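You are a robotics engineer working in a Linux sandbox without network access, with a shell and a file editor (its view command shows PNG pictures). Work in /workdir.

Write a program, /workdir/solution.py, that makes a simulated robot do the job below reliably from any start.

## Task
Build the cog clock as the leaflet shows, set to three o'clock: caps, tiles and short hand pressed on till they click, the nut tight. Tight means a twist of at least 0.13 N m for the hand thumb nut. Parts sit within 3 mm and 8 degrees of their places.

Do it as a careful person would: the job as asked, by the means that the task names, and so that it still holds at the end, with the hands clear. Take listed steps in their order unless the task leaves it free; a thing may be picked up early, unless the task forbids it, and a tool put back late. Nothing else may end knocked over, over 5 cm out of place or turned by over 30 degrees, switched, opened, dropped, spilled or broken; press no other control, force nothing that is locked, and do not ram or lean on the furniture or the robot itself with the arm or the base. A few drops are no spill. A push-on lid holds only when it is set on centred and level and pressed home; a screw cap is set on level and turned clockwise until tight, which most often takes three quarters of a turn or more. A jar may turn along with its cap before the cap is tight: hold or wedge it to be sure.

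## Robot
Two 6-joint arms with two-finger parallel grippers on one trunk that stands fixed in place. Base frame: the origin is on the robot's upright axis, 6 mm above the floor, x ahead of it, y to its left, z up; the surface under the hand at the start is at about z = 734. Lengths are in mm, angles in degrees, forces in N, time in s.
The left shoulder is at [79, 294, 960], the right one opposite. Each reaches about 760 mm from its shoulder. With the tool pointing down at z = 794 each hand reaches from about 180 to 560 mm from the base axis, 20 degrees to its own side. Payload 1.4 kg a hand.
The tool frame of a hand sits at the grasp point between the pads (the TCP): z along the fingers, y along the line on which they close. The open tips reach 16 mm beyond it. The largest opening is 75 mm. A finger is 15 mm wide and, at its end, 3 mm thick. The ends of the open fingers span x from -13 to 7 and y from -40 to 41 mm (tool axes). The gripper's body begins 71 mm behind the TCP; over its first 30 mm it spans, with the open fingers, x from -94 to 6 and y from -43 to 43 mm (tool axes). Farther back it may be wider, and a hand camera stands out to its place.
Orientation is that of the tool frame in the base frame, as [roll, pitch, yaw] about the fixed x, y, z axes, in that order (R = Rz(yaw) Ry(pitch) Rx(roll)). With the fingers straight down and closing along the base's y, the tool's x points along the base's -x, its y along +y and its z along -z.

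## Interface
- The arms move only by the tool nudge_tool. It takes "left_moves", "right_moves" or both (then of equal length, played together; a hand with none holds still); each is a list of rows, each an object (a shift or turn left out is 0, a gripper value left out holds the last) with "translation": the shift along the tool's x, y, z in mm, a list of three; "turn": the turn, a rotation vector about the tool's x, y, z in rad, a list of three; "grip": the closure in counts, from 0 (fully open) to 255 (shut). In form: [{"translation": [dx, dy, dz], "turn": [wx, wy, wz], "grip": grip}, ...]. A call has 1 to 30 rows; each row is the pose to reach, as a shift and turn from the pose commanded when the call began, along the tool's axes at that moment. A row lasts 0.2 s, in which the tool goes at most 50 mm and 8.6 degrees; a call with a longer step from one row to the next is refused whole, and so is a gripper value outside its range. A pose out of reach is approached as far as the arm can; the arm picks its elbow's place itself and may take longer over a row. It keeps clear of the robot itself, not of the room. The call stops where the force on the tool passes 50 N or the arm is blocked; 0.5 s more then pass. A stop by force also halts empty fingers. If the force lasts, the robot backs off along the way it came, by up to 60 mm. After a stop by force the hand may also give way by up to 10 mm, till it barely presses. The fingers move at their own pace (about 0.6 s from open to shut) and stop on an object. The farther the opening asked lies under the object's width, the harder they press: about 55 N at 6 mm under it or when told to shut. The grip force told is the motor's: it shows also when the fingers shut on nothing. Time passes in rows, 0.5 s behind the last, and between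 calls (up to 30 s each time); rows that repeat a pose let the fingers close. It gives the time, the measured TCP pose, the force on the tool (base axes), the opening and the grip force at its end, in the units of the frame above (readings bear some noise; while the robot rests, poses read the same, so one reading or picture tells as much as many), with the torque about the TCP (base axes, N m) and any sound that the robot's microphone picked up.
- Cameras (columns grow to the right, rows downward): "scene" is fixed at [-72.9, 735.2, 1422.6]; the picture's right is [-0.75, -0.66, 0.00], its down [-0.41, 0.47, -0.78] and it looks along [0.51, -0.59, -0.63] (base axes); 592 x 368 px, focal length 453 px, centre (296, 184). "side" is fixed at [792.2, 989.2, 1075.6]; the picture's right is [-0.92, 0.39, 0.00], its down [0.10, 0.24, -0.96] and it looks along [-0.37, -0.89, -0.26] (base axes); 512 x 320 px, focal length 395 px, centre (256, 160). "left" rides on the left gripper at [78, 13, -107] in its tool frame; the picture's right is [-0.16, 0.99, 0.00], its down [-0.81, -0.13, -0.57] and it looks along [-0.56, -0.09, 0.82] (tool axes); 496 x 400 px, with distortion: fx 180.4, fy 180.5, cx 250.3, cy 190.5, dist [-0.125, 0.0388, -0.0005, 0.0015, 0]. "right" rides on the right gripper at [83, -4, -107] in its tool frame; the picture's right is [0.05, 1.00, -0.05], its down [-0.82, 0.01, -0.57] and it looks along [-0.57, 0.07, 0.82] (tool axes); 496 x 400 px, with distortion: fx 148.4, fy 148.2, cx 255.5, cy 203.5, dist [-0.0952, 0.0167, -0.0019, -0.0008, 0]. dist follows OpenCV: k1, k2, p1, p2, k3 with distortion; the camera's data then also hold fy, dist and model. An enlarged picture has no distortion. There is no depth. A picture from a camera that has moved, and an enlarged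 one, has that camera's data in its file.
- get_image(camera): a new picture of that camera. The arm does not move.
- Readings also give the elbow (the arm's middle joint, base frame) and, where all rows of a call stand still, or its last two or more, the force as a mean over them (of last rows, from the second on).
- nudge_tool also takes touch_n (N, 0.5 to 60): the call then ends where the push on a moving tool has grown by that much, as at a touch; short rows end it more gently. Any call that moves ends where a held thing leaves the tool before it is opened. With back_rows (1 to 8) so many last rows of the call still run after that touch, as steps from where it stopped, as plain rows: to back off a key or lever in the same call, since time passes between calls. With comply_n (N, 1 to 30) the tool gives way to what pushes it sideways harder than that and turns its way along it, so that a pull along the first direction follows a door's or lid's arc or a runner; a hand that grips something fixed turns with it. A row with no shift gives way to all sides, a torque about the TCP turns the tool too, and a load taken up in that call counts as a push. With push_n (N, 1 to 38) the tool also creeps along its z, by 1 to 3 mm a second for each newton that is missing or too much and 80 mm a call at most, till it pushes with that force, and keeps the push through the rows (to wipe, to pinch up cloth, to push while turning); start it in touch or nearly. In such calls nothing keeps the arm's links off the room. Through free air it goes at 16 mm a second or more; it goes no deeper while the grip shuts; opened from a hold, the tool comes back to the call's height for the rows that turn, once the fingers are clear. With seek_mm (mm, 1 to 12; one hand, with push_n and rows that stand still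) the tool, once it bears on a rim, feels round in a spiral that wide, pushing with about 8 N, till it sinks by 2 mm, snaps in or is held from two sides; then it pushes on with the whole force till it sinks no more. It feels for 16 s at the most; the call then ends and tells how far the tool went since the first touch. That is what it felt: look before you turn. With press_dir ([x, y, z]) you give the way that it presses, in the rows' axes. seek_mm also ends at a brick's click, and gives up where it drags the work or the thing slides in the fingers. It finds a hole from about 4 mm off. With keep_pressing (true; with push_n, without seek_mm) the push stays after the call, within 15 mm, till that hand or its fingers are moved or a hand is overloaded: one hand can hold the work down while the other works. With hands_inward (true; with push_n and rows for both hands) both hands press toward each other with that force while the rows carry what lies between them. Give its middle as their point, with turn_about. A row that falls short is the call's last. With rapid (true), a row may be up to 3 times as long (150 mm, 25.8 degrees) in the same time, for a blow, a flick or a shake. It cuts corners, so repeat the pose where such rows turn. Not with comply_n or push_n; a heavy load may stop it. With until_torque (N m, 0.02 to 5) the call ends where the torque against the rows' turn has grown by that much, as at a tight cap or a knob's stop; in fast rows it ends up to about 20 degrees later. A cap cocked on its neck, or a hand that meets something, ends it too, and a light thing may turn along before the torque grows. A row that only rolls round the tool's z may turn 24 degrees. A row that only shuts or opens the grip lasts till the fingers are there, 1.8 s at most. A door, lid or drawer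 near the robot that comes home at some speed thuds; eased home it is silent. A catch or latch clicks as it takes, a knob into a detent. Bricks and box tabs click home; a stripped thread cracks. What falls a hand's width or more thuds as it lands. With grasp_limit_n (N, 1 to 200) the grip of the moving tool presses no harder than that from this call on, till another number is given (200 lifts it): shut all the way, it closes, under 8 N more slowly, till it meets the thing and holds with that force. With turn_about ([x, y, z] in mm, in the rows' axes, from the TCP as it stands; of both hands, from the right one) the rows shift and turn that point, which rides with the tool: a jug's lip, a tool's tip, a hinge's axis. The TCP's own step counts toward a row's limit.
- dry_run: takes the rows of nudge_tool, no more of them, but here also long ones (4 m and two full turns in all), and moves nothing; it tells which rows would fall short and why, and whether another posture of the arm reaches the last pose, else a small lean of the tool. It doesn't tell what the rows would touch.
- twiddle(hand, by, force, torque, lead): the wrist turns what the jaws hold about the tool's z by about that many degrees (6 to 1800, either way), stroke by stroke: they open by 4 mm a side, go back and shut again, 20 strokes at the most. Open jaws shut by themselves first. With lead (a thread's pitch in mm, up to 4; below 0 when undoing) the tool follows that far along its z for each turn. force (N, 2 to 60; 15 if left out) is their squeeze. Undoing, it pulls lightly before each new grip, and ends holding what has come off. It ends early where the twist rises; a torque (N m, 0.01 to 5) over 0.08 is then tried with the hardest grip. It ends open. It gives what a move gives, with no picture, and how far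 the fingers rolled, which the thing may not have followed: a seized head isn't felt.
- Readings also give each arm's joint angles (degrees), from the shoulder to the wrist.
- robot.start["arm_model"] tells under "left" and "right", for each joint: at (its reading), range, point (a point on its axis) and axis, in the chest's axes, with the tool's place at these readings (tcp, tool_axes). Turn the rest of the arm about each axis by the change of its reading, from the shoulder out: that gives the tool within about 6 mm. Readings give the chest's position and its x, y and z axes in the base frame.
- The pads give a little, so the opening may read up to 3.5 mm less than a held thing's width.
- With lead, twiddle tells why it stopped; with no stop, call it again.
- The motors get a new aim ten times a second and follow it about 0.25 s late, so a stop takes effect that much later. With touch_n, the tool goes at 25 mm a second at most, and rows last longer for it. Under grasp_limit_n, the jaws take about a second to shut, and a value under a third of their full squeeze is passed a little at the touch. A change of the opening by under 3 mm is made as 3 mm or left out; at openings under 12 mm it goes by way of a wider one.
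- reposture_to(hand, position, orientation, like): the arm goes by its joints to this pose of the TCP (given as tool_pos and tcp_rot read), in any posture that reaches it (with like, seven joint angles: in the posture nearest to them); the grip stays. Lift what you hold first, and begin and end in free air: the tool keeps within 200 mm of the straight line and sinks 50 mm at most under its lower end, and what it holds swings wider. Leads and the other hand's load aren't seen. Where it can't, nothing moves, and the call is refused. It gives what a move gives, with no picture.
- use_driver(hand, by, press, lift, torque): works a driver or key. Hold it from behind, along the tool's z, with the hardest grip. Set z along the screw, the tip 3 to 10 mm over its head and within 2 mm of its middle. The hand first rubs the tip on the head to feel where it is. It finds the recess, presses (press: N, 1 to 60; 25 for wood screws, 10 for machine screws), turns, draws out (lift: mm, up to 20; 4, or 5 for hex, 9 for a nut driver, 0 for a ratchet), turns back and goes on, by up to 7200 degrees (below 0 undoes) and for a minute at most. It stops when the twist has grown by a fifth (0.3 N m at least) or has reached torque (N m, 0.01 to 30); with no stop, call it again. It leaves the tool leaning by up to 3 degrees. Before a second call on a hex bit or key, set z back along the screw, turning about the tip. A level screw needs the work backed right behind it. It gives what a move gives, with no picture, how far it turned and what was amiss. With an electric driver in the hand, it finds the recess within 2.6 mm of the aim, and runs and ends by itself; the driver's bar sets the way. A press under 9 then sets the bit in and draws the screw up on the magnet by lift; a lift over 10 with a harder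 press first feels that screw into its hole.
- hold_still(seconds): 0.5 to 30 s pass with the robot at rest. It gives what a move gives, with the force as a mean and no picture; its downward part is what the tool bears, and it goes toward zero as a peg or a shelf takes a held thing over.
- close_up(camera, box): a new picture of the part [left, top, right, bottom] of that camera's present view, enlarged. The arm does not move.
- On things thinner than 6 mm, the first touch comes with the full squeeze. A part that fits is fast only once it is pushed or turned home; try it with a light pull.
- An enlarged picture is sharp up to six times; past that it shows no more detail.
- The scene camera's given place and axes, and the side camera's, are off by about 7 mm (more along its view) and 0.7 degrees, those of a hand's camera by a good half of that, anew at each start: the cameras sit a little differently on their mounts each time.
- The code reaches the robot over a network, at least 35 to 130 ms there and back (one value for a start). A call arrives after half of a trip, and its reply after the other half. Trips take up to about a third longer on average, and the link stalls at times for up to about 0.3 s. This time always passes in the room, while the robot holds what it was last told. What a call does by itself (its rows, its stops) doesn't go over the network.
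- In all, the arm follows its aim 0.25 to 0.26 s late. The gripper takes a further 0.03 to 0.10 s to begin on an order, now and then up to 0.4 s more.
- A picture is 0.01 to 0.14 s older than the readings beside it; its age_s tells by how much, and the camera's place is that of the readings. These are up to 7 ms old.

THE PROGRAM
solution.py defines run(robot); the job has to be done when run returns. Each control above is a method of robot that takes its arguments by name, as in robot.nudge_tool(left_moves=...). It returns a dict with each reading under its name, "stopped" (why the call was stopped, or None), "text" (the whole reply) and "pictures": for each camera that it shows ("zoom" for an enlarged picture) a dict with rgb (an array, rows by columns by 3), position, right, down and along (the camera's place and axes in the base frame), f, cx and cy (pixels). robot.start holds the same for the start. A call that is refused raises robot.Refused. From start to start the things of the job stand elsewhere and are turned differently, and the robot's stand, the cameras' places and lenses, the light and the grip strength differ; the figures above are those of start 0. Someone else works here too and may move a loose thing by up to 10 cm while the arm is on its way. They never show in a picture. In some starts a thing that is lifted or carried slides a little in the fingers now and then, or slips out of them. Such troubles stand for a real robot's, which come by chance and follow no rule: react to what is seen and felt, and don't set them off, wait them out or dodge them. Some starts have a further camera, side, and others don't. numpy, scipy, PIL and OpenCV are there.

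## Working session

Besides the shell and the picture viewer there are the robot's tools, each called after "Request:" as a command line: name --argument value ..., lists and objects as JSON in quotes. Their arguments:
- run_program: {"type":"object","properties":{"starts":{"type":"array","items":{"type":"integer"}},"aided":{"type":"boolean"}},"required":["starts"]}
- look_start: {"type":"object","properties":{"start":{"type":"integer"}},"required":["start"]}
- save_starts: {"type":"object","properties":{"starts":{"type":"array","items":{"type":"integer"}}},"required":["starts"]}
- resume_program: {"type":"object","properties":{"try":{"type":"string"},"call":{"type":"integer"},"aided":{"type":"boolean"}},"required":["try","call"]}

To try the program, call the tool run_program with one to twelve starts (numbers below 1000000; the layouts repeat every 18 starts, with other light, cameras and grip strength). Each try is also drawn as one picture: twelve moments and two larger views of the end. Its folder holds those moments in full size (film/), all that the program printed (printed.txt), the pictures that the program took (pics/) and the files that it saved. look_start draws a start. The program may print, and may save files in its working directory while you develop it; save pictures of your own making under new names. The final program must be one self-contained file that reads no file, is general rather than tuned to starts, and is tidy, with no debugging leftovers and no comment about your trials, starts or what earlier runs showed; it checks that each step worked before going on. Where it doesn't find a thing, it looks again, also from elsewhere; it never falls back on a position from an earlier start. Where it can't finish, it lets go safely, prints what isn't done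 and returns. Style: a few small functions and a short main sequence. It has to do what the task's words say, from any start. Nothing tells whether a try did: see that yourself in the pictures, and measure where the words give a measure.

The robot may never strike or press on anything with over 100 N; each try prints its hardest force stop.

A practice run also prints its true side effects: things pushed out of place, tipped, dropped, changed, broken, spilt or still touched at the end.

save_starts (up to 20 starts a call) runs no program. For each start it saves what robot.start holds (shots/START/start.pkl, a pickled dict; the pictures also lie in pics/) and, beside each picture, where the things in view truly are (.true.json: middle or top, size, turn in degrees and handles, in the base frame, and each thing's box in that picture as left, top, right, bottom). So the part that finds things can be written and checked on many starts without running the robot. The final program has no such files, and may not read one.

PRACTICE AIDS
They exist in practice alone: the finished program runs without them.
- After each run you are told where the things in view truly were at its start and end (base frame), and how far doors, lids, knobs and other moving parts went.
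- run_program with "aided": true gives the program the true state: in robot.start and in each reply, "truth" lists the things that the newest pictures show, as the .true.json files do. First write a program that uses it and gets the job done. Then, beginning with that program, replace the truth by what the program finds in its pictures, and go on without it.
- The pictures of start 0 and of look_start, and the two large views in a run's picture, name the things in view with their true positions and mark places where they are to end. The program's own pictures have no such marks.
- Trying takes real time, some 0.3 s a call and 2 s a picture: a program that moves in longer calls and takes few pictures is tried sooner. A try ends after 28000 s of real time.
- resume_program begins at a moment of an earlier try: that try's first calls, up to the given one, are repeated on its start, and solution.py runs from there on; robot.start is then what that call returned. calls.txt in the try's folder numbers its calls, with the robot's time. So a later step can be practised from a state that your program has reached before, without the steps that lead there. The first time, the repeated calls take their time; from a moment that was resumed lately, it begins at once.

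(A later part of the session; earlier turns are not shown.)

```bash
cd /workdir && cat src/a_geometry.py src/b_edges.py src/c_kit.py
```

```text
"""Builds the cog clock: finds each part by its edges, then steers it onto its pin by sight and touch."""
import itertools

import cv2
import numpy as np
from scipy.optimize import least_squares
from scipy.spatial.transform import Rotation

X, Y, Z = np.eye(3)


# ---------------------------------------------------------------- poses (4 x 4, mm and degrees)

def shift(*offset):
    pose = np.eye(4)
    pose[:3, 3] = np.ravel(offset)
    return pose


def turn(vector):
    pose = np.eye(4)
    pose[:3, :3] = cv2.Rodrigues(np.radians(vector))[0]
    return pose


def turn_of(pose):
    return Rotation.from_matrix(pose[:3, :3]).as_rotvec(degrees=True)


def at(position, attitude):
    pose = np.eye(4)
    pose[:3, :3], pose[:3, 3] = attitude[:3, :3], position
    return pose


def inverse(pose):
    return at(-pose[:3, :3].T @ pose[:3, 3], pose.T)


def apply(pose, points):
    return np.asarray(points, float) @ pose[:3, :3].T + pose[:3, 3]


def norm(vectors):
    return np.linalg.norm(vectors, axis=-1)


def unit(vectors):
    return vectors / (norm(vectors)[..., None] + 1e-12)


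def angle(a, b):
    return np.degrees(np.arccos(np.clip(unit(a) @ unit(b), -1, 1)))


def swing(a, b):
    """The shortest turn that takes direction a to direction b."""
    axis = np.cross(a, b)
    return turn(unit(axis if norm(axis) > 1e-9 else np.cross(a, [.6, .7, .4])) * angle(a, b))


# ---------------------------------------------------------------- shapes as tables of edge points

# A row holds: point, tangent, the normals of the two faces that meet there, kind, and polarity
# (1 where the picture is brighter on the left of the tangent, -1 where darker, 0 where it may be either).
RIDGE, GROOVE, OUTLINE = 0, 1, 2


def circle(radius=1.0, count=36):
    a = np.linspace(0, 2 * np.pi, count, endpoint=False)
    return radius / np.cos(np.pi / count) * np.c_[np.cos(a), np.sin(a)]


def rounded_box(length, width, radius):
    a = np.radians([q * 90 + d for q in range(4) for d in (0, 30, 60, 90)])
    corners = np.repeat([[1, 1], [-1, 1], [-1, -1], [1, -1]], 4, axis=0)
    return corners * [length / 2 - radius, width / 2 - radius] + radius * np.c_[np.cos(a), np.sin(a)]


def segment(a, b, normals, kind, polarity=0, step=1.6):
    count = max(1, round(norm(b - a) / step))
    return [[*(a + (b - a) * (i + .5) / count), *unit(b - a), *normals[0], *normals[1], kind, polarity]
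            for i in range(count)]


def flat(polygon, z, polarity=0, step=1.6):
    """Edges of a figure on a face that looks up; polygons run anticlockwise."""
    points = np.c_[polygon, np.full(len(polygon), z)]
    return np.array([row for a, b in zip(points, np.roll(points, -1, 0))
                     for row in segment(a, b, (Z, Z), RIDGE, polarity, step)])


def loft(sections, stands=False):
    """Edges of a body given by its sections, (polygon, height) from the foot up."""
    rings = np.array([np.c_[polygon, np.full(len(polygon), z)] for polygon, z in sections])
    after = np.roll(rings, -1, 1)
    walls = unit(np.cross((after - rings)[:-1], np.diff(rings, axis=0)))
    lid = np.tile(Z, (1, rings.shape[1], 1))
    faces = np.concatenate([lid if stands else -lid, walls, lid])
    rows = []
    for level, i in np.ndindex(rings.shape[:2]):
        kind = GROOVE if stands and level == 0 else RIDGE
        rows += segment(rings[level, i], after[level, i], faces[level:level + 2, i], kind)
        if level:
            rows += segment(rings[level - 1, i], rings[level, i], walls[level - 1, [i - 1, i]], OUTLINE)
    return np.array(rows)


def solid(polygon, profile, stands=False):
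    return loft([(np.multiply(polygon, factor), z) for factor, z in profile], stands)


def moved(edges, pose):
    edges = edges.copy()
    edges[:, :12] = (edges[:, :12].reshape(-1, 3) @ pose[:3, :3].T).reshape(-1, 12)
    edges[:, :3] += pose[:3, 3]
    return edges


def behind(points, eye, posts):
    """Which points are hidden from the eye by upright cylinders (x, y, radius, foot, top)."""
    hidden = np.zeros(len(points), bool)
    ray = eye - points + 1e-9
    for x, y, radius, foot, top in posts:
        ends = (np.array([[foot + .2], [top - .2]]) - points[:, 2]) / ray[:, 2]
        first, last = np.clip(ends.min(0), 0, 1), np.clip(ends.max(0), 0, 1)
        offset = points[:, :2] - [x, y]
        nearest = np.clip(-(offset * ray[:, :2]).sum(1) / norm(ray[:, :2]) ** 2, first, last)
        hidden |= (last > first) & (norm(offset + nearest[:, None] * ray[:, :2]) < radius - .2)
    return hidden


class Shape:
    def __init__(self, edges, posts=()):
        self.edges, self.posts = np.vstack(edges), list(posts)

    def scaled(self, factor):
        return Shape([self.edges * np.r_[[factor] * 3, np.ones(11)]], np.multiply(self.posts, factor))

    def visible(self, eye):
        e = self.edges
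        view = eye - e[:, :3]
        one, two = (view * e[:, 6:9]).sum(1) > 0, (view * e[:, 9:12]).sum(1) > 0
        e = e[np.choose(e[:, 12].astype(int), [one | two, one & two, one != two])]
        return e[~behind(e[:, :3], eye, self.posts)]


# ---------------------------------------------------------------- the kit, at its nominal size

FACE_HEIGHT, PANEL_RADIUS, MAT_THICKNESS = 28, 120, 11


def polar(radius, angles):
    return np.c_[radius * np.cos(angles), radius * np.sin(angles)]


def on_dial(hour, radius, height=0):
    """A place in the panel's frame: z up from its face, y toward twelve o'clock."""
    return shift(radius * np.sin(hour * np.pi / 6), radius * np.cos(hour * np.pi / 6), height)


def panel_shape():
    def pin(radius, foot, top):
        return solid(circle(1, 12), [(radius, foot), (radius, top - 1.2), (radius - 1.2, top)], True)

    edges = [flat(circle(114, 120), 0, -1, 9), flat(circle(118, 120), 0, 1, 9), pin(2, 57, 64.6),
             solid(circle(1, 24), [(7, 0), (7, 40)], True), solid(circle(1, 18), [(4.5, 40), (4.5, 47.5)], True)]
    posts = [(0, 0, 7, 0, 40), (0, 0, 4.5, 40, 56), (0, 0, 2, 56, 65)]
    for hour in range(12):
        if hour % 3:
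            edges.append(moved(flat(circle(3, 12), 0, 1), on_dial(hour, 100)))
        else:
            edges.append(moved(pin(2.5, 0, 5.8), on_dial(hour, 98)))
            posts.append((*on_dial(hour, 98)[:2, 3], 2.5, 0, 5))
    for hour in range(0, 12, 2):
        place, (collar, top) = on_dial(hour, 50), (1, 11) if hour % 4 else (14, 32)
        edges += [moved(flat(circle(6, 24), collar, 1), place), moved(pin(2.5, collar, top), place)]
        posts += [(*place[:2, 3], 6, 0, collar), (*place[:2, 3], 2.5, collar, top)]
    return Shape(edges, posts)


def cog_shape(teeth, spokes, radius):
    flanks = 2 * np.pi / teeth * np.add.outer(np.arange(teeth), [-.308, -.141, .141, .308]).ravel()
    edges = [flat(polar(radius - np.tile([4, 0, 0, 4], teeth), flanks), 4, step=3),
             solid(circle(), [(8.9, 4), (8.9, 11.8)], True), flat(circle(2.95, 16), 12.2, -1)]
    half, across = np.pi / spokes, np.linspace(-1, 1, 7)
    for middle in half * np.arange(1, 2 * spokes, 2):
        window = [polar(r, middle + steps * (half - 2 / r))
                  for r, steps in ((radius - 9.1, across), (11.6, across[::-2]))]
        edges.append(flat(np.vstack(window), 4, step=2.5))
    return Shape(edges, [(0, 0, radius, 0, 4), (0, 0, 8.9, 4, 12)])


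def strokes(lines, width, z):
    boxes = []
    for a, b in np.array(lines, float):
        side = unit(b - a)[::-1] * [width / 2, -width / 2]
        boxes.append(np.float32([a + side, b + side, b - side, a - side]))
    edges = np.vstack([flat(box, z, -1) for box in boxes])
    return edges[[all(cv2.pointPolygonTest(box, tuple(p), True) < .05 for box in boxes) for p in edges[:, :2]]]


def hole_below(radius):
    return moved(flat(circle(radius, 16), 0, -1), turn(180 * X))


def tile_shape(numeral, length):
    letters = {"I": (3.6, [(0, 0)]), "V": (9, [(0, -3.35), (0, 3.35)]), "X": (9, [(-3.7, 3.7), (3.7, -3.7)])}
    x, lines = -sum(letters[letter][0] for letter in numeral) / 2, []
    for width, legs in map(letters.get, numeral):
        lines += [[(x + width / 2 + foot, -6), (x + width / 2 + head, 6)] for foot, head in legs]
        x += width
    underline = [[(1.9 - length / 2, -7.4), (length / 2 - 1.9, -7.4)]]
    return Shape([solid(rounded_box(length, 18, 2), [(1, 0), (1, 10)]), hole_below(2.7),
                  strokes(lines, 2.06, 10.4), strokes(underline, 1.28, 10.4)],
                 [(k * (length / 2 - 9), 0, 9, 0, 10) for k in (-1, 1)])


def hand_shape(length, neck, spade, height, hole):
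    half = [(neck + 7, spade), (neck, 1.8), (8, 2.8), (-8, 3.5), (-16, 4.1)]
    outline = np.array([(length, 0)] + half + [(x, -y) for x, y in half[::-1]])
    blade = [(x, 0, 1.5, 0, 2) for x in np.arange(-14, length - 2, 6)]
    return Shape([solid(outline, [(1, 0), (1, 2)]), solid(circle(), [(9, 0), (9, height)]), flat(hole, height, -1, 1)],
                 [(0, 0, 9, -1, height)] + blade)


def cap_shape():
    return Shape([solid(circle(), [(8, 0), (8, 8.8), (5, 11)]), hole_below(2.7)], [(0, 0, 8, 0, 8.8)])


def nut_shape():
    return Shape([solid(circle(), [(8.3, .6), (8.3, 9.2), (7.5, 10)]), flat(circle(3, 16), 10),
                  flat(circle(2.3, 16), 9.25, -1), hole_below(2.5)], [(0, 0, 8.3, .6, 9.2)])
```

```bash
cd /workdir && cat src/d_view.py src/e_linkage.py src/f_hand.py src/g_bench.py
```

```text
# ---------------------------------------------------------------- matching shapes to a picture

def camera_pose(picture):
    u, _, v = np.linalg.svd(np.column_stack([picture["right"], picture["down"], picture["along"]]))
    return at(picture["position"], u @ v)


def edge_features(image, blur):
    """Four channels: the doubled direction of colour edges, and the direction in which it gets brighter."""
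    image = cv2.GaussianBlur(image, (0, 0), .7)
    level = cv2.GaussianBlur(image.mean(2), (0, 0), 2)[..., None] + 15
    gx, gy = (cv2.Scharr(image, -1, *order) / (32 * level) for order in ((1, 0), (0, 1)))
    doubled = np.dstack([(gx * gx - gy * gy).sum(2), 2 * (gx * gy).sum(2)])
    rising = np.dstack([gx.mean(2), gy.mean(2)])
    floor = .03 ** 2 + .25 * cv2.dilate(norm(doubled), np.ones((5, 5)))
    features = np.dstack([doubled / (norm(doubled) + floor)[..., None],
                          rising / np.sqrt(norm(rising) ** 2 + floor / 1.5)[..., None]])
    return cv2.GaussianBlur(features, (0, 0), blur) if blur else features


def edge_codes(normals, polarity):
    nx, ny = normals.T
    either = polarity == 0
    return np.c_[either * (nx * nx - ny * ny), either * 2 * nx * ny, polarity * nx, polarity * ny]


def sample(image, pixels):
    grid = pixels.reshape(len(pixels), -1, 2).astype(np.float32)
    values = cv2.remap(image, grid, None, cv2.INTER_LINEAR, borderMode=cv2.BORDER_REPLICATE)
    return values.reshape(pixels.shape[:-1] + image.shape[2:])


class View:
    """An enlarged picture, with the camera's pose and a mask of what is clear of the robot's fingers."""

    def __init__(self, picture, pose):
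        self.image = picture["rgb"].astype(np.float32)
        self.smooth = cv2.GaussianBlur(self.image, (0, 0), .8)
        self.focal, self.centre = picture["f"], np.array([picture["cx"], picture["cy"]]) - .5
        self.pose = pose
        self.clear = np.pad(np.ones(np.subtract(self.image.shape[:2], 6), np.uint8), 3)
        self.cache = {}

    def project(self, points):
        local = apply(inverse(self.pose), points)
        return local[..., :2] / np.maximum(local[..., 2:], 1) * self.focal + self.centre

    def rays(self, pixels):
        flat_rays = (np.asarray(pixels) - self.centre) / self.focal
        return np.concatenate([flat_rays, np.ones_like(flat_rays[..., :1])], -1) @ self.pose[:3, :3].T

    def on_level(self, pixels, height):
        rays, eye = self.rays(pixels), self.pose[:3, 3]
        return eye + rays * (height - eye[2]) / np.minimum(rays[..., 2:], -1e-3)

    def depth(self, point):
        return (point - self.pose[:3, 3]) @ self.pose[:3, 2]

    def cover(self, corners):
        hull = cv2.convexHull(np.clip(self.project(corners), -2e4, 2e4).astype(np.int32))
        cv2.fillConvexPoly(self.clear, hull, 0)

    def features(self, shrink, blur):
        if (shrink, blur) not in self.cache:
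            small = cv2.resize(self.image, None, fx=1 / shrink, fy=1 / shrink, interpolation=cv2.INTER_AREA)
            self.cache[shrink, blur] = edge_features(small, blur)
        return self.cache[shrink, blur]

    def edges(self, shape, pose, masked=True):
        """The shape's edge points in sight: place, pixel, normal in the picture and polarity."""
        rows = shape.visible(apply(inverse(pose), self.pose[:3, 3]))
        points = apply(pose, rows[:, :3])
        pixels = self.project(points)
        along = unit(self.project(apply(pose, rows[:, :3] + .01 * rows[:, 3:6])) - pixels)
        keep = sample(self.clear, pixels) > 0 if masked and len(rows) else slice(None)
        return points[keep], pixels[keep], (along[:, ::-1] * [1, -1])[keep], rows[keep, 13]

    def quality(self, shape, pose):
        """How well the picture bears the pose out: about 0 by chance, 0.5 and more for a good match."""
        _, pixels, normals, polarity = self.edges(shape, pose)
        if len(pixels) < 12:
            return 0.
        shrink = 2 if self.focal / self.depth(pose[:3, 3]) > 4 else 1
        seen = sample(self.features(shrink, 0), (pixels + .5) / shrink - .5)
        return (seen * edge_codes(normals, polarity)).sum() / (len(pixels) + 10)

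    def slide(self, shape, pose, reach, grain):
        """Slides the shape across the line of sight, up to reach mm in steps of grain mm: (score, best pose)."""
        depth = self.depth(pose[:3, 3])
        shrink = max(1, round(grain * self.focal / depth))
        features = self.features(shrink, .8)
        _, pixels, normals, polarity = self.edges(shape, pose, masked=False)
        cells = np.round((pixels + .5) / shrink - .5).astype(int)
        room = int(reach * self.focal / depth / shrink) + 1
        size = np.array(features.shape[1::-1])
        keep = ((cells > -room) & (cells < size + room - 1)).all(1)
        if depth < 20 or not keep.any():
            return 0., pose
        low, high = cells[keep].min(0), cells[keep].max(0) + 1
        stamp = np.zeros((*(high - low)[::-1], 4), np.float32)
        np.add.at(stamp, tuple((cells[keep] - low).T[::-1]), edge_codes(normals, polarity)[keep])
        window = cv2.warpAffine(features, np.c_[np.eye(2), room - low], tuple(map(int, high - low + 2 * room)))
        _, score, _, best = cv2.minMaxLoc(cv2.matchTemplate(window, stamp, cv2.TM_CCORR))
        step = self.pose[:3, :2] @ (np.subtract(best, room) * shrink * depth / self.focal)
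        return score / (len(cells) + 10), shift(step) @ pose

    def offsets(self, shape, pose, reach):
        """Distances (px) from the shape's edges to the picture's, their weights and their slopes by the pose."""
        points, pixels, normals, polarity = self.edges(shape, pose)
        if len(points) == 0:
            return np.zeros(0), np.zeros(0), np.zeros((0, 6))
        steps = np.arange(-reach - 1, reach + 1.01, .5)
        lines = pixels[:, None] + steps[:, None] * normals[:, None]
        along = normals[:, None, ::-1] * [1.2, -1.2]
        profile = sum(sample(self.smooth, lines + k * along) for k in (-1, 0, 1)) / 3
        change, steps = profile[:, 2:] - profile[:, :-2], steps[1:-1]
        strength = norm(change) / (profile.mean((1, 2))[:, None] + 20) * (change.sum(2) * polarity[:, None] >= 0)
        before, here, after = strength[:, :-2], strength[:, 1:-1], strength[:, 2:]
        merit = ((here > before) & (here >= after)) * np.sqrt(here) * np.exp(-(steps[1:-1] / reach) ** 2)
        best = np.arange(len(points)), merit.argmax(1)
        found = merit[best] > 0
        bend = np.minimum(before[best] - 2 * here[best] + after[best], -1e-9)
        offset = steps[1:-1][best[1]] + found * .25 * (before[best] - after[best]) / bend
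        weight = found * np.clip(here[best] / .1, 0, 1) / (1 + (2 * offset / reach) ** 2) ** 2
        local = apply(inverse(self.pose), points)
        slope = np.c_[normals, -(normals * local[:, :2]).sum(1) / local[:, 2]] * self.focal / local[:, 2:]
        slope = slope @ self.pose[:3, :3].T
        return offset, weight, np.c_[np.radians(np.cross(points - pose[:3, 3], slope)), slope]


def fit(views, shape, pose, doubt=(8, 10), reaches=(8, 5, 3, 2), expected=None):
    """Draws the shape onto the pictures' edges; doubt is how far off it may be expected (degrees, mm)."""
    expected = pose if expected is None else expected
    prior = np.repeat(doubt, 3) ** -2.
    for reach in reaches:
        for _ in range(5):
            offset, weight, slope = map(np.concatenate, zip(*(view.offsets(shape, pose, reach) for view in views)))
            weight = weight * 2 / reach ** 2
            back = np.r_[turn_of(expected @ inverse(pose)), expected[:3, 3] - pose[:3, 3]]
            step = np.linalg.solve(slope.T @ (slope * weight[:, None]) + np.diag(prior),
                                   slope.T @ (weight * offset) + prior * back)
            pose = at(pose[:3, 3] + step[3:], turn(step[:3]) @ pose)
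            if np.all(abs(slope @ step) < reach / 15):
                break
    return pose


def match(view, shape, guesses, reach, doubt=(8, 10), grain=.8, tries=3):
    """The best fit near any of the guessed poses: (quality, pose)."""
    slid = sorted((view.slide(shape, guess, reach, grain) for guess in guesses), key=lambda hit: -hit[0])
    fitted = [fit([view], shape, pose, doubt) for _, pose in slid[:tries]]
    return max(((view.quality(shape, pose), pose) for pose in fitted), key=lambda hit: hit[0])


def fit_rim(view, pose, radius, span):
    """Moves a rough pose of the panel so that its brass rim lies on the ring that the picture shows."""
    a, radii = np.radians(np.arange(0, 360, 3)), radius + np.arange(-span, span, .7)
    pixels = view.project(apply(pose, radii[:, None] * np.c_[np.cos(a), np.sin(a), 0 * a][:, None]))
    colour = np.log(sample(view.smooth, pixels) + 10)
    rise = colour[:, 4:] - colour[:, :-4]
    brass = np.clip(rise[..., 0], 0, 1) * (rise[..., 0] - rise[..., 2]) * sample(view.clear, pixels[:, 2:-2])
    rows = np.flatnonzero(brass.max(1) > .03)
    if len(rows) < 20:
        return pose
    columns, a = brass[rows].argmax(1) + 2, a[rows]
    waves = np.c_[1 + 0 * a, np.cos(a), np.sin(a), np.cos(2 * a), np.sin(2 * a)]
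    draws = np.random.default_rng(0).integers(len(rows), size=(300, 6))
    ovals = (np.linalg.pinv(waves[draws]) @ radii[columns][draws][..., None])[..., 0]
    close = abs(ovals @ waves.T - radii[columns]) < 2
    rays, eye = view.rays(pixels[rows, columns][close[close.sum(1).argmax()]]), view.pose[:3, 3]

    def misfit(change):
        back = inverse(pose @ at(change[3:], turn(change[:3])))
        origin, directions = apply(back, eye), rays @ back[:3, :3].T
        hits = origin - directions * origin[2] / directions[:, 2:]
        return np.r_[norm(hits) - radius, change * np.repeat([.15, .02], 3)]

    change = least_squares(misfit, np.zeros(6), loss="soft_l1").x
    return pose @ at(change[3:], turn(change[:3]))


# ---------------------------------------------------------------- the arms

DOWN = np.diag([-1., 1, -1, 1])


def tool_attitude(heading, lean=0):
    """Fingers down, the camera on the side away from the heading; lean tips the fingers along the heading."""
    return turn(heading * Z) @ turn(-lean * Y) @ DOWN


class Linkage:
    """Forward and inverse kinematics of an arm's six joints."""

    HOME = np.array([0., 0, 90, 90, 90, 0])

    def __init__(self, model, chest):
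        used = [0, 1, 3, 4, 5, 6]
        self.low, self.high = np.array(model["range"])[used].T
        self.zero, self.axes = np.array(model["at"])[used], unit(np.array(model["axis"])[used])
        self.points = np.array(model["point"])[used] + chest
        attitude = Rotation.from_matrix(np.transpose(model["tool_axes"])).as_matrix()
        self.tool = at(np.add(model["tcp"], chest), attitude)
        links = self.links(self.HOME)
        self.points = np.array([apply(link, point) for link, point in zip(links, self.points)])
        self.axes = np.array([link[:3, :3] @ axis for link, axis in zip(links, self.axes)]).round()
        self.tool, self.zero = links[-1] @ self.tool, self.HOME
        self.wrist = np.r_[self.points[5, :2], self.points[4, 2], 1]

    def links(self, angles):
        turns = [shift(point) @ turn(axis * change) @ shift(-point)
                 for point, axis, change in zip(self.points, self.axes, angles - self.zero)]
        return list(itertools.accumulate(turns, np.matmul))

    def forward(self, angles):
        return self.links(angles)[-1] @ self.tool

    def torques(self, angles, point, force):
        """What the joints bear (N m) when the hand pushes with this force at this point."""
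        return np.array([link[:3, :3] @ axis @ np.cross(point - apply(link, origin), force) / 1000
                         for link, origin, axis in zip(self.links(angles), self.points, self.axes)])

    def heading(self, point):
        x, y = point[:2] - self.points[0, :2]
        return np.degrees(np.arctan2(y, x))

    def solve(self, poses):
        """Joint angles for a stack of tool poses, and the degrees left to the nearest limit (< 0: out of reach)."""
        base, shoulder, elbow, pitch = self.points[:4]
        change = poses @ inverse(self.tool)
        wrist = (change @ self.wrist)[:, :3] - base
        out = norm(wrist[:, :2])
        heading = np.arctan2(wrist[:, 1], wrist[:, 0]) - (self.wrist[1] - base[1]) / out
        attitude = Rotation.from_rotvec(np.outer(-heading, Z)) * Rotation.from_matrix(change[:, :3, :3])
        slope, sway, roll = attitude.as_euler("YXZ").T

        def planar(vector):
            return vector[0] - 1j * vector[2]

        upper, fore, hand = planar(elbow - shoulder), planar(pitch - elbow), planar(self.wrist[:3] - pitch)
        span = out - 1j * wrist[:, 2] - planar(shoulder - base) - hand * np.exp(1j * slope)
        cosine = (abs(span) ** 2 - abs(upper) ** 2 - abs(fore) ** 2) / (2 * abs(upper * fore))
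        bend = np.arccos(np.clip(cosine, -1, 1))
        fold = bend - np.angle(fore / upper)
        lift = np.angle(span / (upper + fore * np.exp(1j * fold)))
        angles = self.HOME + self.axes.sum(1) * np.degrees(np.c_[heading, lift, fold, slope - lift - fold, sway, roll])
        stretch = np.where(cosine < 1, np.degrees(bend) - 8, -8 - 100 * (cosine - 1))
        return angles, np.minimum(np.minimum(angles - self.low, self.high - angles).min(1), stretch)

    def angles(self, pose):
        return self.solve(pose[None])[0][0]


# ---------------------------------------------------------------- the gripper, in its tool frame

WIDEST, FINGERTIP = 75, 16
FINGER = [(-71, -94, 6, 20), (-55, -94, 6, 20), (-45, -58, 6, 20), (-35, -41, 6, 16.8), (-12.6, -26.4, 6, 7.45),
          (14.5, -8.8, 6, 2.54), (16, -7.86, 4.5, 1.54)]  # sections: z, from x, to x, thickness


def finger_sections(opening, side):
    inner = opening / 2 + .2
    return [(np.array([(back, inner), (front, inner), (front, inner + thick), (back, inner + min(thick, 5))])[::side]
             * [1, side], z) for z, back, front, thick in FINGER]


def fingers_shape(opening):
    edges = np.vstack([loft(finger_sections(opening, side)[3:]) for side in (1, -1)])
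    edges[:, 12] = OUTLINE
    return Shape([edges[edges[:, 2] > -34]])


def block(low, high):
    (x0, y0, z0), (x1, y1, z1) = low, high
    return np.array([(x, y, z) for z in (z0, z1) for x, y in ((x0, y0), (x1, y0), (x1, y1), (x0, y1))], float)


def gripper_blocks(opening):
    """The fingers and their housing, as blocks of eight corners."""
    rings = [[np.c_[polygon, [z] * 4] for polygon, z in finger_sections(opening, side)] for side in (1, -1)]
    return [np.vstack(pair) for finger in rings for pair in zip(finger, finger[1:])] + [
        block((-94, -45, -130), (6, 45, -71))]


def skin(corners, step):
    """Points all over the faces of a block."""
    cube = corners[[0, 1, 3, 2, 4, 5, 7, 6]].reshape(2, 2, 2, 3)
    shares = [np.linspace([1, 0], [0, 1], int(norm(np.diff(cube, axis=k)).max() / step) + 2) for k in range(3)]
    points = np.einsum("ai,bj,ck,ijkn->abcn", *shares, cube)
    return points[np.pad(np.zeros(np.subtract(points.shape[:3], 2), bool), 1, constant_values=True)]


def hand_points(opening, mount):
    camera = apply(mount, block((-15, -15, -33), (15, 15, 0)))
    rod, wrist = block((0, -8, -128), (85, 8, -112)), block((-84, -40, -280), (-4, 40, -130))
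    return np.vstack([skin(corners, 4 if corners[:, 2].min() > -40 else 9)
                      for corners in gripper_blocks(opening) + [camera, rod]] + [skin(wrist, 25)])


# ---------------------------------------------------------------- what stands on the bench

NOMINAL_PANEL = panel_shape()


class Part:
    """A piece of the kit. Its frame lies at the foot of its hole; pose is None while it has not been seen."""

    def __init__(self, name, kind, shape, seat, pin_top, sides, collar, height, scale):
        self.name, self.kind, self.shape = name, kind, shape.scaled(scale)
        self.seat = at(seat[:3, 3] * scale, seat)
        self.pin = (pin_top - seat[2, 3]) * scale
        self.sides, self.collar, self.height = np.multiply(sides, scale), collar * scale, height * scale
        self.round = kind in ("cog", "cap", "nut")
        self.clicks = kind in ("cap", "tile") or name == "short hand"
        self.pose, self.done = None, False


def kit(scale):
    """The parts in the leaflet's order, with the sides and heights between which the fingers can take them."""
    cogs = [("teal", 6, 16, 6, 28), ("silver", 2, 24, 4, 27.5), ("copper", 10, 20, 5, 29),
            ("blue", 4, 22, 5, 27), ("red", 8, 14, 3, 26.5), ("gold", 12, 18, 6, 29)]
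    tiles = [("IX", 9, 27), ("VI", 6, 24), ("III", 3, 21), ("XII", 12, 30)]
    rows = [(f"{colour} cog", "cog", cog_shape(*form), on_dial(hour, 50, 1 if hour % 4 else 14),
             11 if hour % 4 else 32, (18, 18), 4, 12) for colour, hour, *form in cogs]
    rows += [(f"cap at {hour}", "cap", cap_shape(), on_dial(hour, 50, 26), 32, (16, 16), 0, 11) for hour in (4, 8, 12)]
    rows += [(f"tile {numeral}", "tile", tile_shape(numeral, length), on_dial(hour, 98), 6, (length, 18), 0, 10)
             for numeral, hour, length in tiles]
    rows += [("short hand", "hand", hand_shape(60.3, 36.2, 7, 9, circle(4.9)), shift(0, 0, 40), 65, (18, 18), 2, 9),
             ("long hand", "hand", hand_shape(86.3, 62.2, 5, 8, rounded_box(8, 5.54, .01)),
              shift(0, 0, 49) @ turn(90 * Z), 65, (18, 18), 2, 8),
             ("nut", "nut", nut_shape(), shift(0, 0, 57), 65, (16.6, 16.6), 0, 10)]
    return [Part(*row, scale) for row in rows]


class Bench:
    """The panel's pose, the parts, and a map of how high things stand."""

    CELL, CORNER, CELLS = 1.5, np.array([140, -560]), (520, 820)

    def __init__(self):
        self.panel, self.scale, self.shape, self.parts = None, 1., NOMINAL_PANEL, []
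        self.mat = np.array([[-370., -160], [370, 150]])

    def cells(self, points):
        return np.clip((points[..., :2] - self.CORNER) / self.CELL, 0, np.subtract(self.CELLS, 1)).round().astype(int)

    def local(self, points):
        return (points[..., :2] - self.panel[:2, 3]) @ self.panel[:2, :2]

    def inset(self, points):
        """How far the points lie within the mat's edge."""
        local = self.local(points)
        return np.minimum(local - self.mat[0], self.mat[1] - local).min(-1)

    def ground(self, points):
        return self.panel[2, 3] - FACE_HEIGHT * self.scale - MAT_THICKNESS * (self.inset(points) < 0)

    def dial(self):
        """The panel's shape, as far as the parts on it leave it in sight."""
        posts = [(*apply(part.seat, (x, y, 0))[:2], radius, foot + part.seat[2, 3], top + part.seat[2, 3])
                 for part in self.parts if part.done for x, y, radius, foot, top in part.shape.posts]
        return Shape([self.shape.edges], self.shape.posts + posts)

    def relief(self, margin, without=None):
        """Heights over a grid of the bench, with the leaflet and the robot's shelf, all widened by the margin."""
        if self.panel is None:
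            return np.zeros(self.CELLS, np.float32)
        places = np.moveaxis(np.indices(self.CELLS), 0, -1) * self.CELL + self.CORNER
        heights = np.float32(self.ground(places) + np.clip((self.local(places)[..., 1] - 240) * 2.4, 0, 300))
        heights[places[..., 0] < 170] = 895
        for thing, pose in [(self, self.panel)] + [(part, part.pose) for part in self.parts if part is not without]:
            posts = thing.shape.posts + [(0, 0, PANEL_RADIUS * self.scale, 0, 0)] * (thing is self)
            for x, y, radius, foot, top in posts if pose is not None else []:
                ends = apply(pose, [(x, y, foot), (x, y, top)])
                (i, j), (k, m) = self.cells(ends.mean(0) + [[-radius - 2], [radius + 2]])
                inside = norm(places[i:k, j:m] - ends.mean(0)[:2]) < radius + .5
                summit = ends[:, 2].max() + radius * norm(pose[:2, 2])
                heights[i:k, j:m] = np.maximum(heights[i:k, j:m], inside * summit)
        width = 2 * round(margin / self.CELL) + 1
        return cv2.dilate(heights, cv2.getStructuringElement(cv2.MORPH_ELLIPSE, (width, width)))

    def headroom(self, relief, points, poses):
        """For each of the poses, the least height of the points over the relief."""
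        placed = np.float32(points) @ np.float32(poses[:, :3, :3].transpose(0, 2, 1)) + poses[:, None, :3, 3]
        cells = self.cells(placed)
        return (placed[..., 2] - relief[cells[..., 0], cells[..., 1]]).min(1)
```

```bash
cd /workdir && cat src/h_arm.py src/i_calibrate.py src/k_plan.py
```

```text
# ---------------------------------------------------------------- moving and looking

class Setback(Exception):
    """A step did not work out; it may be tried again."""


def between(a, b, share):
    return at(a[:3, 3] + share * (b[:3, 3] - a[:3, 3]), turn(share * turn_of(b @ inverse(a))) @ a)


def paced(poses, stride):
    """Even steps of at most stride mm and 7.5 degrees along a line of poses, without its first."""
    costs = [max(norm(b[:3, 3] - a[:3, 3]) / stride, norm(turn_of(b @ inverse(a))) / 7.5, 1e-6)
             for a, b in zip(poses, poses[1:])]
    total = np.r_[0, np.cumsum(costs)]
    marks = np.interp(np.linspace(0, total[-1], int(total[-1]) + 2)[1:-1], total, range(len(poses)))
    return [between(poses[int(mark)], poses[int(mark) + 1], mark % 1) for mark in marks] + [poses[-1]]


class Arm:
    """One arm. Its poses are true ones: the motors' readings with the joints' offsets added."""

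    LAG = np.array([.2, .5, .45, .7, .7, .8])  # degrees by which friction holds each joint back
    GIVE = np.degrees(1 / np.array([300, 330, 400, 28, 28, 28]))  # degrees for each N m

    def __init__(self, robot, side, bench):
        self.robot, self.side, self.bench = robot, side, bench
        self.linkage = Linkage(robot.start["arm_model"][side], robot.start["chest position"])
        self.lens, self.offsets = robot.start["pictures"][side], np.zeros(6)
        self.note(robot.start)
        self.order, self.order_known, self.jaws = self.reading, False, WIDEST
        self.bracket = self.mount = inverse(self.reading) @ camera_pose(self.lens)
        self.part, self.hold = None, None

    def note(self, reply):
        attitude = Rotation.from_euler("xyz", reply[f"{self.side}_tcp_rot"], degrees=True).as_matrix()
        self.reading, self.opening = at(reply[f"{self.side}_tool_pos"], attitude), reply[f"{self.side}_opening"]
        self.force, self.reply = np.array(reply[f"{self.side}_contact_force"]), reply

    def offset(self, pose, sign=1):
        return self.linkage.forward(self.linkage.angles(pose) + sign * self.offsets)

    @property
    def pose(self):
        return self.offset(self.reading)

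    @property
    def aim(self):
        return self.offset(self.order)

    def play(self, poses, jaws=None, **options):
        """Goes through the poses, one to a row, and returns what the robot had to tell."""
        self.jaws = self.jaws if jaws is None else jaws
        orders, told = [self.offset(pose, -1) for pose in poses], ""
        for first in range(0, len(orders), 30):
            steps = inverse(self.order) @ orders[first:first + 30]
            rows = [{"translation": step[:3, 3].tolist(), "turn": np.radians(turn_of(step)).tolist(),
                     "grip": round(255 * (1 - self.jaws / WIDEST))} for step in steps]
            self.note(self.robot.nudge_tool(**{f"{self.side}_moves": rows}, **options))
            self.order, told = orders[first + len(rows) - 1], told + self.reply["text"]
            if self.reply["stopped"] or "out of reach" in self.reply["text"] or "push_n" in options:
                self.order, self.order_known = self.reading, False
                break
        return told

    def glide(self, pose, stride=20, **options):
        return self.play(paced([self.aim, pose], stride), **options)

    def shaken(self, pose):
        """A dying shake about the pose, which frees the joints of their friction."""
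        angles = self.linkage.angles(pose)
        sizes = np.linspace(1.8, .5, 8) * (-1) ** np.arange(8)
        return [self.linkage.forward(angles + size * self.LAG) for size in sizes] + [pose]

    def settle(self, pose):
        return self.play(paced([self.aim, pose], 15) + self.shaken(pose))

    def loaded(self, pose, force):
        """The pose to order so that the fingertips, held back at this pose, push straight down with the force."""
        angles = self.linkage.angles(pose)
        torques = self.linkage.torques(angles, apply(pose, FINGERTIP * Z), -force * Z)
        return self.linkage.forward(angles + self.GIVE * torques)

    def within_reach(self, pose):
        """The pose, leant outward about the fingertips as far as it takes to reach it."""
        axis, tip = turn(self.linkage.heading(pose[:3, 3]) * Z)[:3, 1], apply(pose, FINGERTIP * Z)
        for lean in range(0, 60, 2):
            leant = shift(tip) @ turn(-lean * axis) @ shift(-tip) @ pose
            if self.linkage.solve(leant[None])[1][0] > 0:
                return leant
        raise Setback(f"the {self.side} arm cannot reach there")

    def anchor(self):
        """Orders the present pose outright, since rows count from the last order and a stop leaves it unknown."""
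        attitude = Rotation.from_matrix(self.order[:3, :3]).as_euler("xyz", degrees=True)
        self.note(self.robot.reposture_to(hand=self.side, position=self.order[:3, 3].tolist(),
                                          orientation=attitude.tolist(),
                                          like=list(self.reply[f"{self.side}_joint angles"])))
        self.order_known = True

    def travel(self, goal, jaws=None, settle=False):
        """Goes up, across and down to the goal, no higher than it takes to clear everything."""
        start, bench = self.aim, self.bench
        line = np.array([self.linkage.forward(angles) for angles in
                         np.linspace(self.linkage.angles(start), self.linkage.angles(goal), 50)])
        points = hand_points(max(self.opening, jaws or 0), self.mount)
        if self.part:
            points = np.vstack([points, apply(self.hold, self.part.shape.edges[::3, :3])])
        room = bench.headroom(bench.relief(14, self.part), points, line)
        heights = line[:, 2, 3] + np.maximum(16 - room, 0)
        line[:, 2, 3] = np.minimum(np.maximum.accumulate(heights), np.maximum.accumulate(heights[::-1])[::-1])
        up, across, down = ([self.within_reach(pose) for pose in leg] for leg in
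                            (paced([start, line[0]], 5), line, paced([line[-1], goal], 5)))
        rows = paced([start] + up, 20) + up[-1:]
        if not self.order_known:
            self.play(rows)
            self.anchor()
            rows = []
        rows += paced(across, 30) + across[-1:] + paced(across[-1:] + down, 15)
        self.play(rows + (self.shaken(rows[-1]) if settle else rows[-1:]), jaws)
        if self.reply["stopped"]:
            raise Setback(self.reply["stopped"])

    def look(self, centre, radius):
        """An enlarged picture of what lies within the radius of a point."""
        lens, middle = self.lens, apply(inverse(self.pose @ self.mount), centre)
        rim = middle + radius * np.array([X, -X, .8 * Y, -.8 * Y])
        rays = np.c_[np.clip(rim[:, :2] / max(middle[2], 1), -1.8, 1.8), np.ones(4)]
        matrix = np.array([[lens["f"], 0, lens["cx"]], [0, lens["fy"], lens["cy"]], [0, 0, 1]])
        pixels = cv2.projectPoints(rays, np.zeros(3), np.zeros(3), matrix, np.array(lens["dist"]))[0][:, 0]
        low, high = np.clip([pixels.min(0), pixels.max(0)], 0, lens["rgb"].shape[1::-1]).round()
        if min(high - low) < 12:
            raise Setback("the place is out of the camera's sight")
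        picture = self.robot.close_up(camera=self.side, box=np.r_[low, high].tolist())["pictures"]["zoom"]
        tool = self.offset(camera_pose(picture) @ inverse(self.bracket))
        view = View(picture, tool @ self.mount)
        for corners in gripper_blocks(self.opening):
            view.cover(apply(tool, corners + .7 * np.sign(corners - corners.mean(0))))
        return view

    def viewpoints(self, centre, distance):
        """Poses from which the camera sees the point past the fingertips, the most upright first."""
        heading = self.linkage.heading(centre)
        choices = sorted(itertools.product(range(-10, 61, 5), (0, -20, 20), (0, -40, 40, -80, 80)),
                         key=lambda c: abs(c[0]) + abs(c[1]) + abs(c[2]) / 4)
        sight = self.mount[:3, 3] + distance * unit(np.array([-.17, 0, 1]))
        poses = np.array([shift(centre) @ tool_attitude(heading, lean) @ turn(sway * X) @ turn(roll * Z) @ shift(-sight)
                          for lean, sway, roll in choices])
        poses = poses[self.linkage.solve(poses)[1] > 8]
        return poses[self.bench.headroom(self.bench.relief(14), hand_points(WIDEST, self.mount), poses) > 25]


# ---------------------------------------------------------------- finding the panel and the arms' errors

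def park(arm):
    arm.travel(at(arm.linkage.points[0] * [1, 1.2, 0] + [250, 0, 980], tool_attitude(0)))


def sight_panel(view, guess, turns):
    """The panel at its nominal size, fitted to a picture from a rough guess, or None."""
    for span in (50, 12):
        guess = fit_rim(view, guess, 114, span)
    quality, pose = match(view, NOMINAL_PANEL, [guess @ turn(by * Z) for by in turns], 6, grain=1.5)
    return pose if quality > .35 else None


def darkest_disc(view, level):
    places = np.dstack([*np.mgrid[150:800:5, -400:500:5], np.full((130, 180), level)])
    pixels = view.project(places)
    seen, light = np.float32(sample(view.clear, pixels)), np.log(sample(view.smooth, pixels).mean(2) + 30)
    radius = norm(np.dstack(np.mgrid[-170:171:5, -170:171:5]))
    inside, around = (cv2.filter2D(seen * light, -1, zone) / (cv2.filter2D(seen, -1, zone) + 1)
                      for zone in np.float32([radius < 105, abs(radius - 150) < 15]))
    return places.reshape(-1, 3)[(seen * (places[..., 0] > 330) * (around - inside)).argmax()]


def find_panel(arm):
    """Looks for a dark disc from one place after another."""
    for spot in np.array([(400, 100), (380, 260), (340, -30), (450, 180)]):
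        arm.travel(at((*spot, 970), tool_attitude(arm.linkage.heading(spot), 15)))
        centre = darkest_disc(arm.look(apply(arm.pose, (0, 0, 200)), 300), 777)
        pose = sight_panel(arm.look(centre, 190), at(centre, turn(-90 * Z)), range(-30, 31, 2))
        if pose is not None:
            return at(pose[:3, 3], swing(pose[:3, 2], Z) @ pose)
    raise Setback("the clock panel is nowhere to be seen")


def spread(arm, poses, count):
    """Some of the poses, as unlike each other in their joint angles as can be."""
    angles = arm.linkage.solve(poses)[0] * [3, 1, 1, 1, 2, .5]
    chosen = [0]
    while len(chosen) < count:
        chosen.append(norm(angles[:, None] - angles[chosen]).min(1).argmax())
    return poses[sorted(chosen, key=lambda index: angles[index, 5])]


def find_fingers(arm):
    """Sets the camera's place on the hand by where it sees the fingertips."""
    view = arm.look(apply(arm.pose, 2 * Z), 48)
    view.pose, view.clear[3:-3, 3:-3] = arm.bracket, 1
    guesses = [shift(depth * arm.bracket[:3, 2]) for depth in range(-12, 13, 3)]
    quality, pose = match(view, fingers_shape(arm.jaws), guesses, 12, doubt=(.3, 6), grain=.5)
    return quality, inverse(pose) @ arm.bracket


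def gather_sightings(arm, bench):
    """Pairs of joint readings and the camera's pose over the panel; the best view of the fingers sets the mount."""
    sightings, mounts = [], []
    poses = np.concatenate([arm.viewpoints(bench.panel[:3, 3], distance)[:50] for distance in (250, 350)])
    for pose in spread(arm, poses, 8):
        arm.travel(pose, jaws=55)
        view = arm.look(bench.panel[:3, 3], 175)
        panel = sight_panel(view, bench.panel, range(-14, 15, 2))
        if len(mounts) < 3:
            mounts.append(find_fingers(arm))
        if panel is not None:
            sightings.append((arm.linkage.angles(view.pose @ inverse(arm.mount)), inverse(panel) @ view.pose))
    if len(sightings) < 4:
        raise Setback(f"the {arm.side} camera does not make out the panel")
    arm.mount = max(mounts, key=lambda hit: hit[0])[1]
    return sightings


def calibrate(arms, bench):
    """Finds the joints' offsets, the cameras' mounts and the panel's pose and size that explain all sightings."""
    park(arms[1])
    bench.panel, sightings = find_panel(arms[0]), []
    for arm in arms:
        sightings.append(gather_sightings(arm, bench))
        park(arm)

    def unpack(x):
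        panel = shift(x[:3]) @ bench.panel @ turn(x[3] * Z)
        return panel, .96 + x[4], [(own[:6], turn(own[6:]) @ arm.mount) for arm, own in zip(arms, x[5:].reshape(2, 9))]

    def misfit(x):
        panel, scale, errors = unpack(x)
        rows = [x / np.r_[50, 50, 50, 20, .04, np.tile([1, 1, 1, 3, 3, 3, .4, .4, .4], 2)]]
        for arm, (offsets, mount), pairs in zip(arms, errors, sightings):
            for angles, camera in pairs:
                seen = panel @ at(camera[:3, 3] * scale, camera) @ inverse(mount)
                error = inverse(arm.linkage.forward(angles + offsets)) @ seen
                rows += [error[:3, 3] / .8, turn_of(error) / .25]
        return np.concatenate(rows)

    bench.panel, bench.scale, errors = unpack(least_squares(misfit, np.zeros(23), loss="soft_l1", x_scale="jac").x)
    bench.shape, bench.parts = NOMINAL_PANEL.scaled(bench.scale), kit(bench.scale)
    for arm, (offsets, mount) in zip(arms, errors):
        arm.offsets, arm.mount = offsets, mount


# ---------------------------------------------------------------- choosing grips

LEANS = np.arange(-55, 66, 5)


def grips(part):
    """Poses of the tool in the part's frame, by heading and lean, with the fingertips just above its foot."""
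    def grip(heading, lean):
        x, sine = np.clip(lean / 8 - 1, -6, 4), np.sin(np.radians(lean))
        rise = part.collar + .8 + max((5 - x) * sine, (-8 - x) * sine)
        return shift(rise * Z) @ tool_attitude(heading, lean) @ shift(-x, 0, -FINGERTIP)

    return np.array([[grip(heading, lean) for lean in LEANS]
                     for heading in range(0, 360, 90 if part.kind == "tile" else 15)])


def width(part, grip):
    return part.sides[abs(grip[:2, 1]).argmax()]


def strain(arm, part, pose, holds, fussiness=1.):
    """How awkward each grip is for the arm with the part at this pose; infinite where it cannot be had."""
    flat_holds = holds.reshape(-1, 4, 4)
    tools, widths = pose @ flat_holds, np.array([width(part, grip) for grip in flat_holds])
    angles, margin = arm.linkage.solve(tools)
    lean = angle(-tools[:, 2, :3], np.array([.14, 0, 1]))
    room, relief = np.full(len(tools), -np.inf), arm.bench.relief(1.5, part)
    for size in set(widths):
        some = (widths == size) & (margin > 1) & (lean < 50)
        room[some] = arm.bench.headroom(relief, hand_points(size + 11, arm.mount), tools[some])
    cost = fussiness * (lean / 20) ** 2 + 6 / np.maximum(margin, 1) + (angles[:, 5] / 120) ** 2 + np.maximum(-room, 0)
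    return np.where(room > -4, cost, np.inf).reshape(holds.shape[:-2])


def direct_plan(arms, part, pose):
    """The best way to take the part at this pose and seat it with one grip: (cost, arm, grip)."""
    holds, plans = grips(part), []
    for arm in arms:
        seating = strain(arm, part, arm.bench.panel @ part.seat, holds, 2)
        costs = strain(arm, part, pose, holds) + (seating.min(0) if part.round else seating)
        plans.append((costs.min(), arm, holds.reshape(-1, 4, 4)[costs.argmin()]))
    return min(plans, key=lambda plan: plan[0])


def best_turn(arm, pose, fussiness):
    """The pose for the held part, turned about its axis as suits the arm best."""
    turns = np.array([turn(by * Z) for by in range(0, 360, 6)])
    costs = strain(arm, arm.part, pose, turns @ inverse(arm.hold), fussiness)
    return pose @ turns[costs.argmin()]
```

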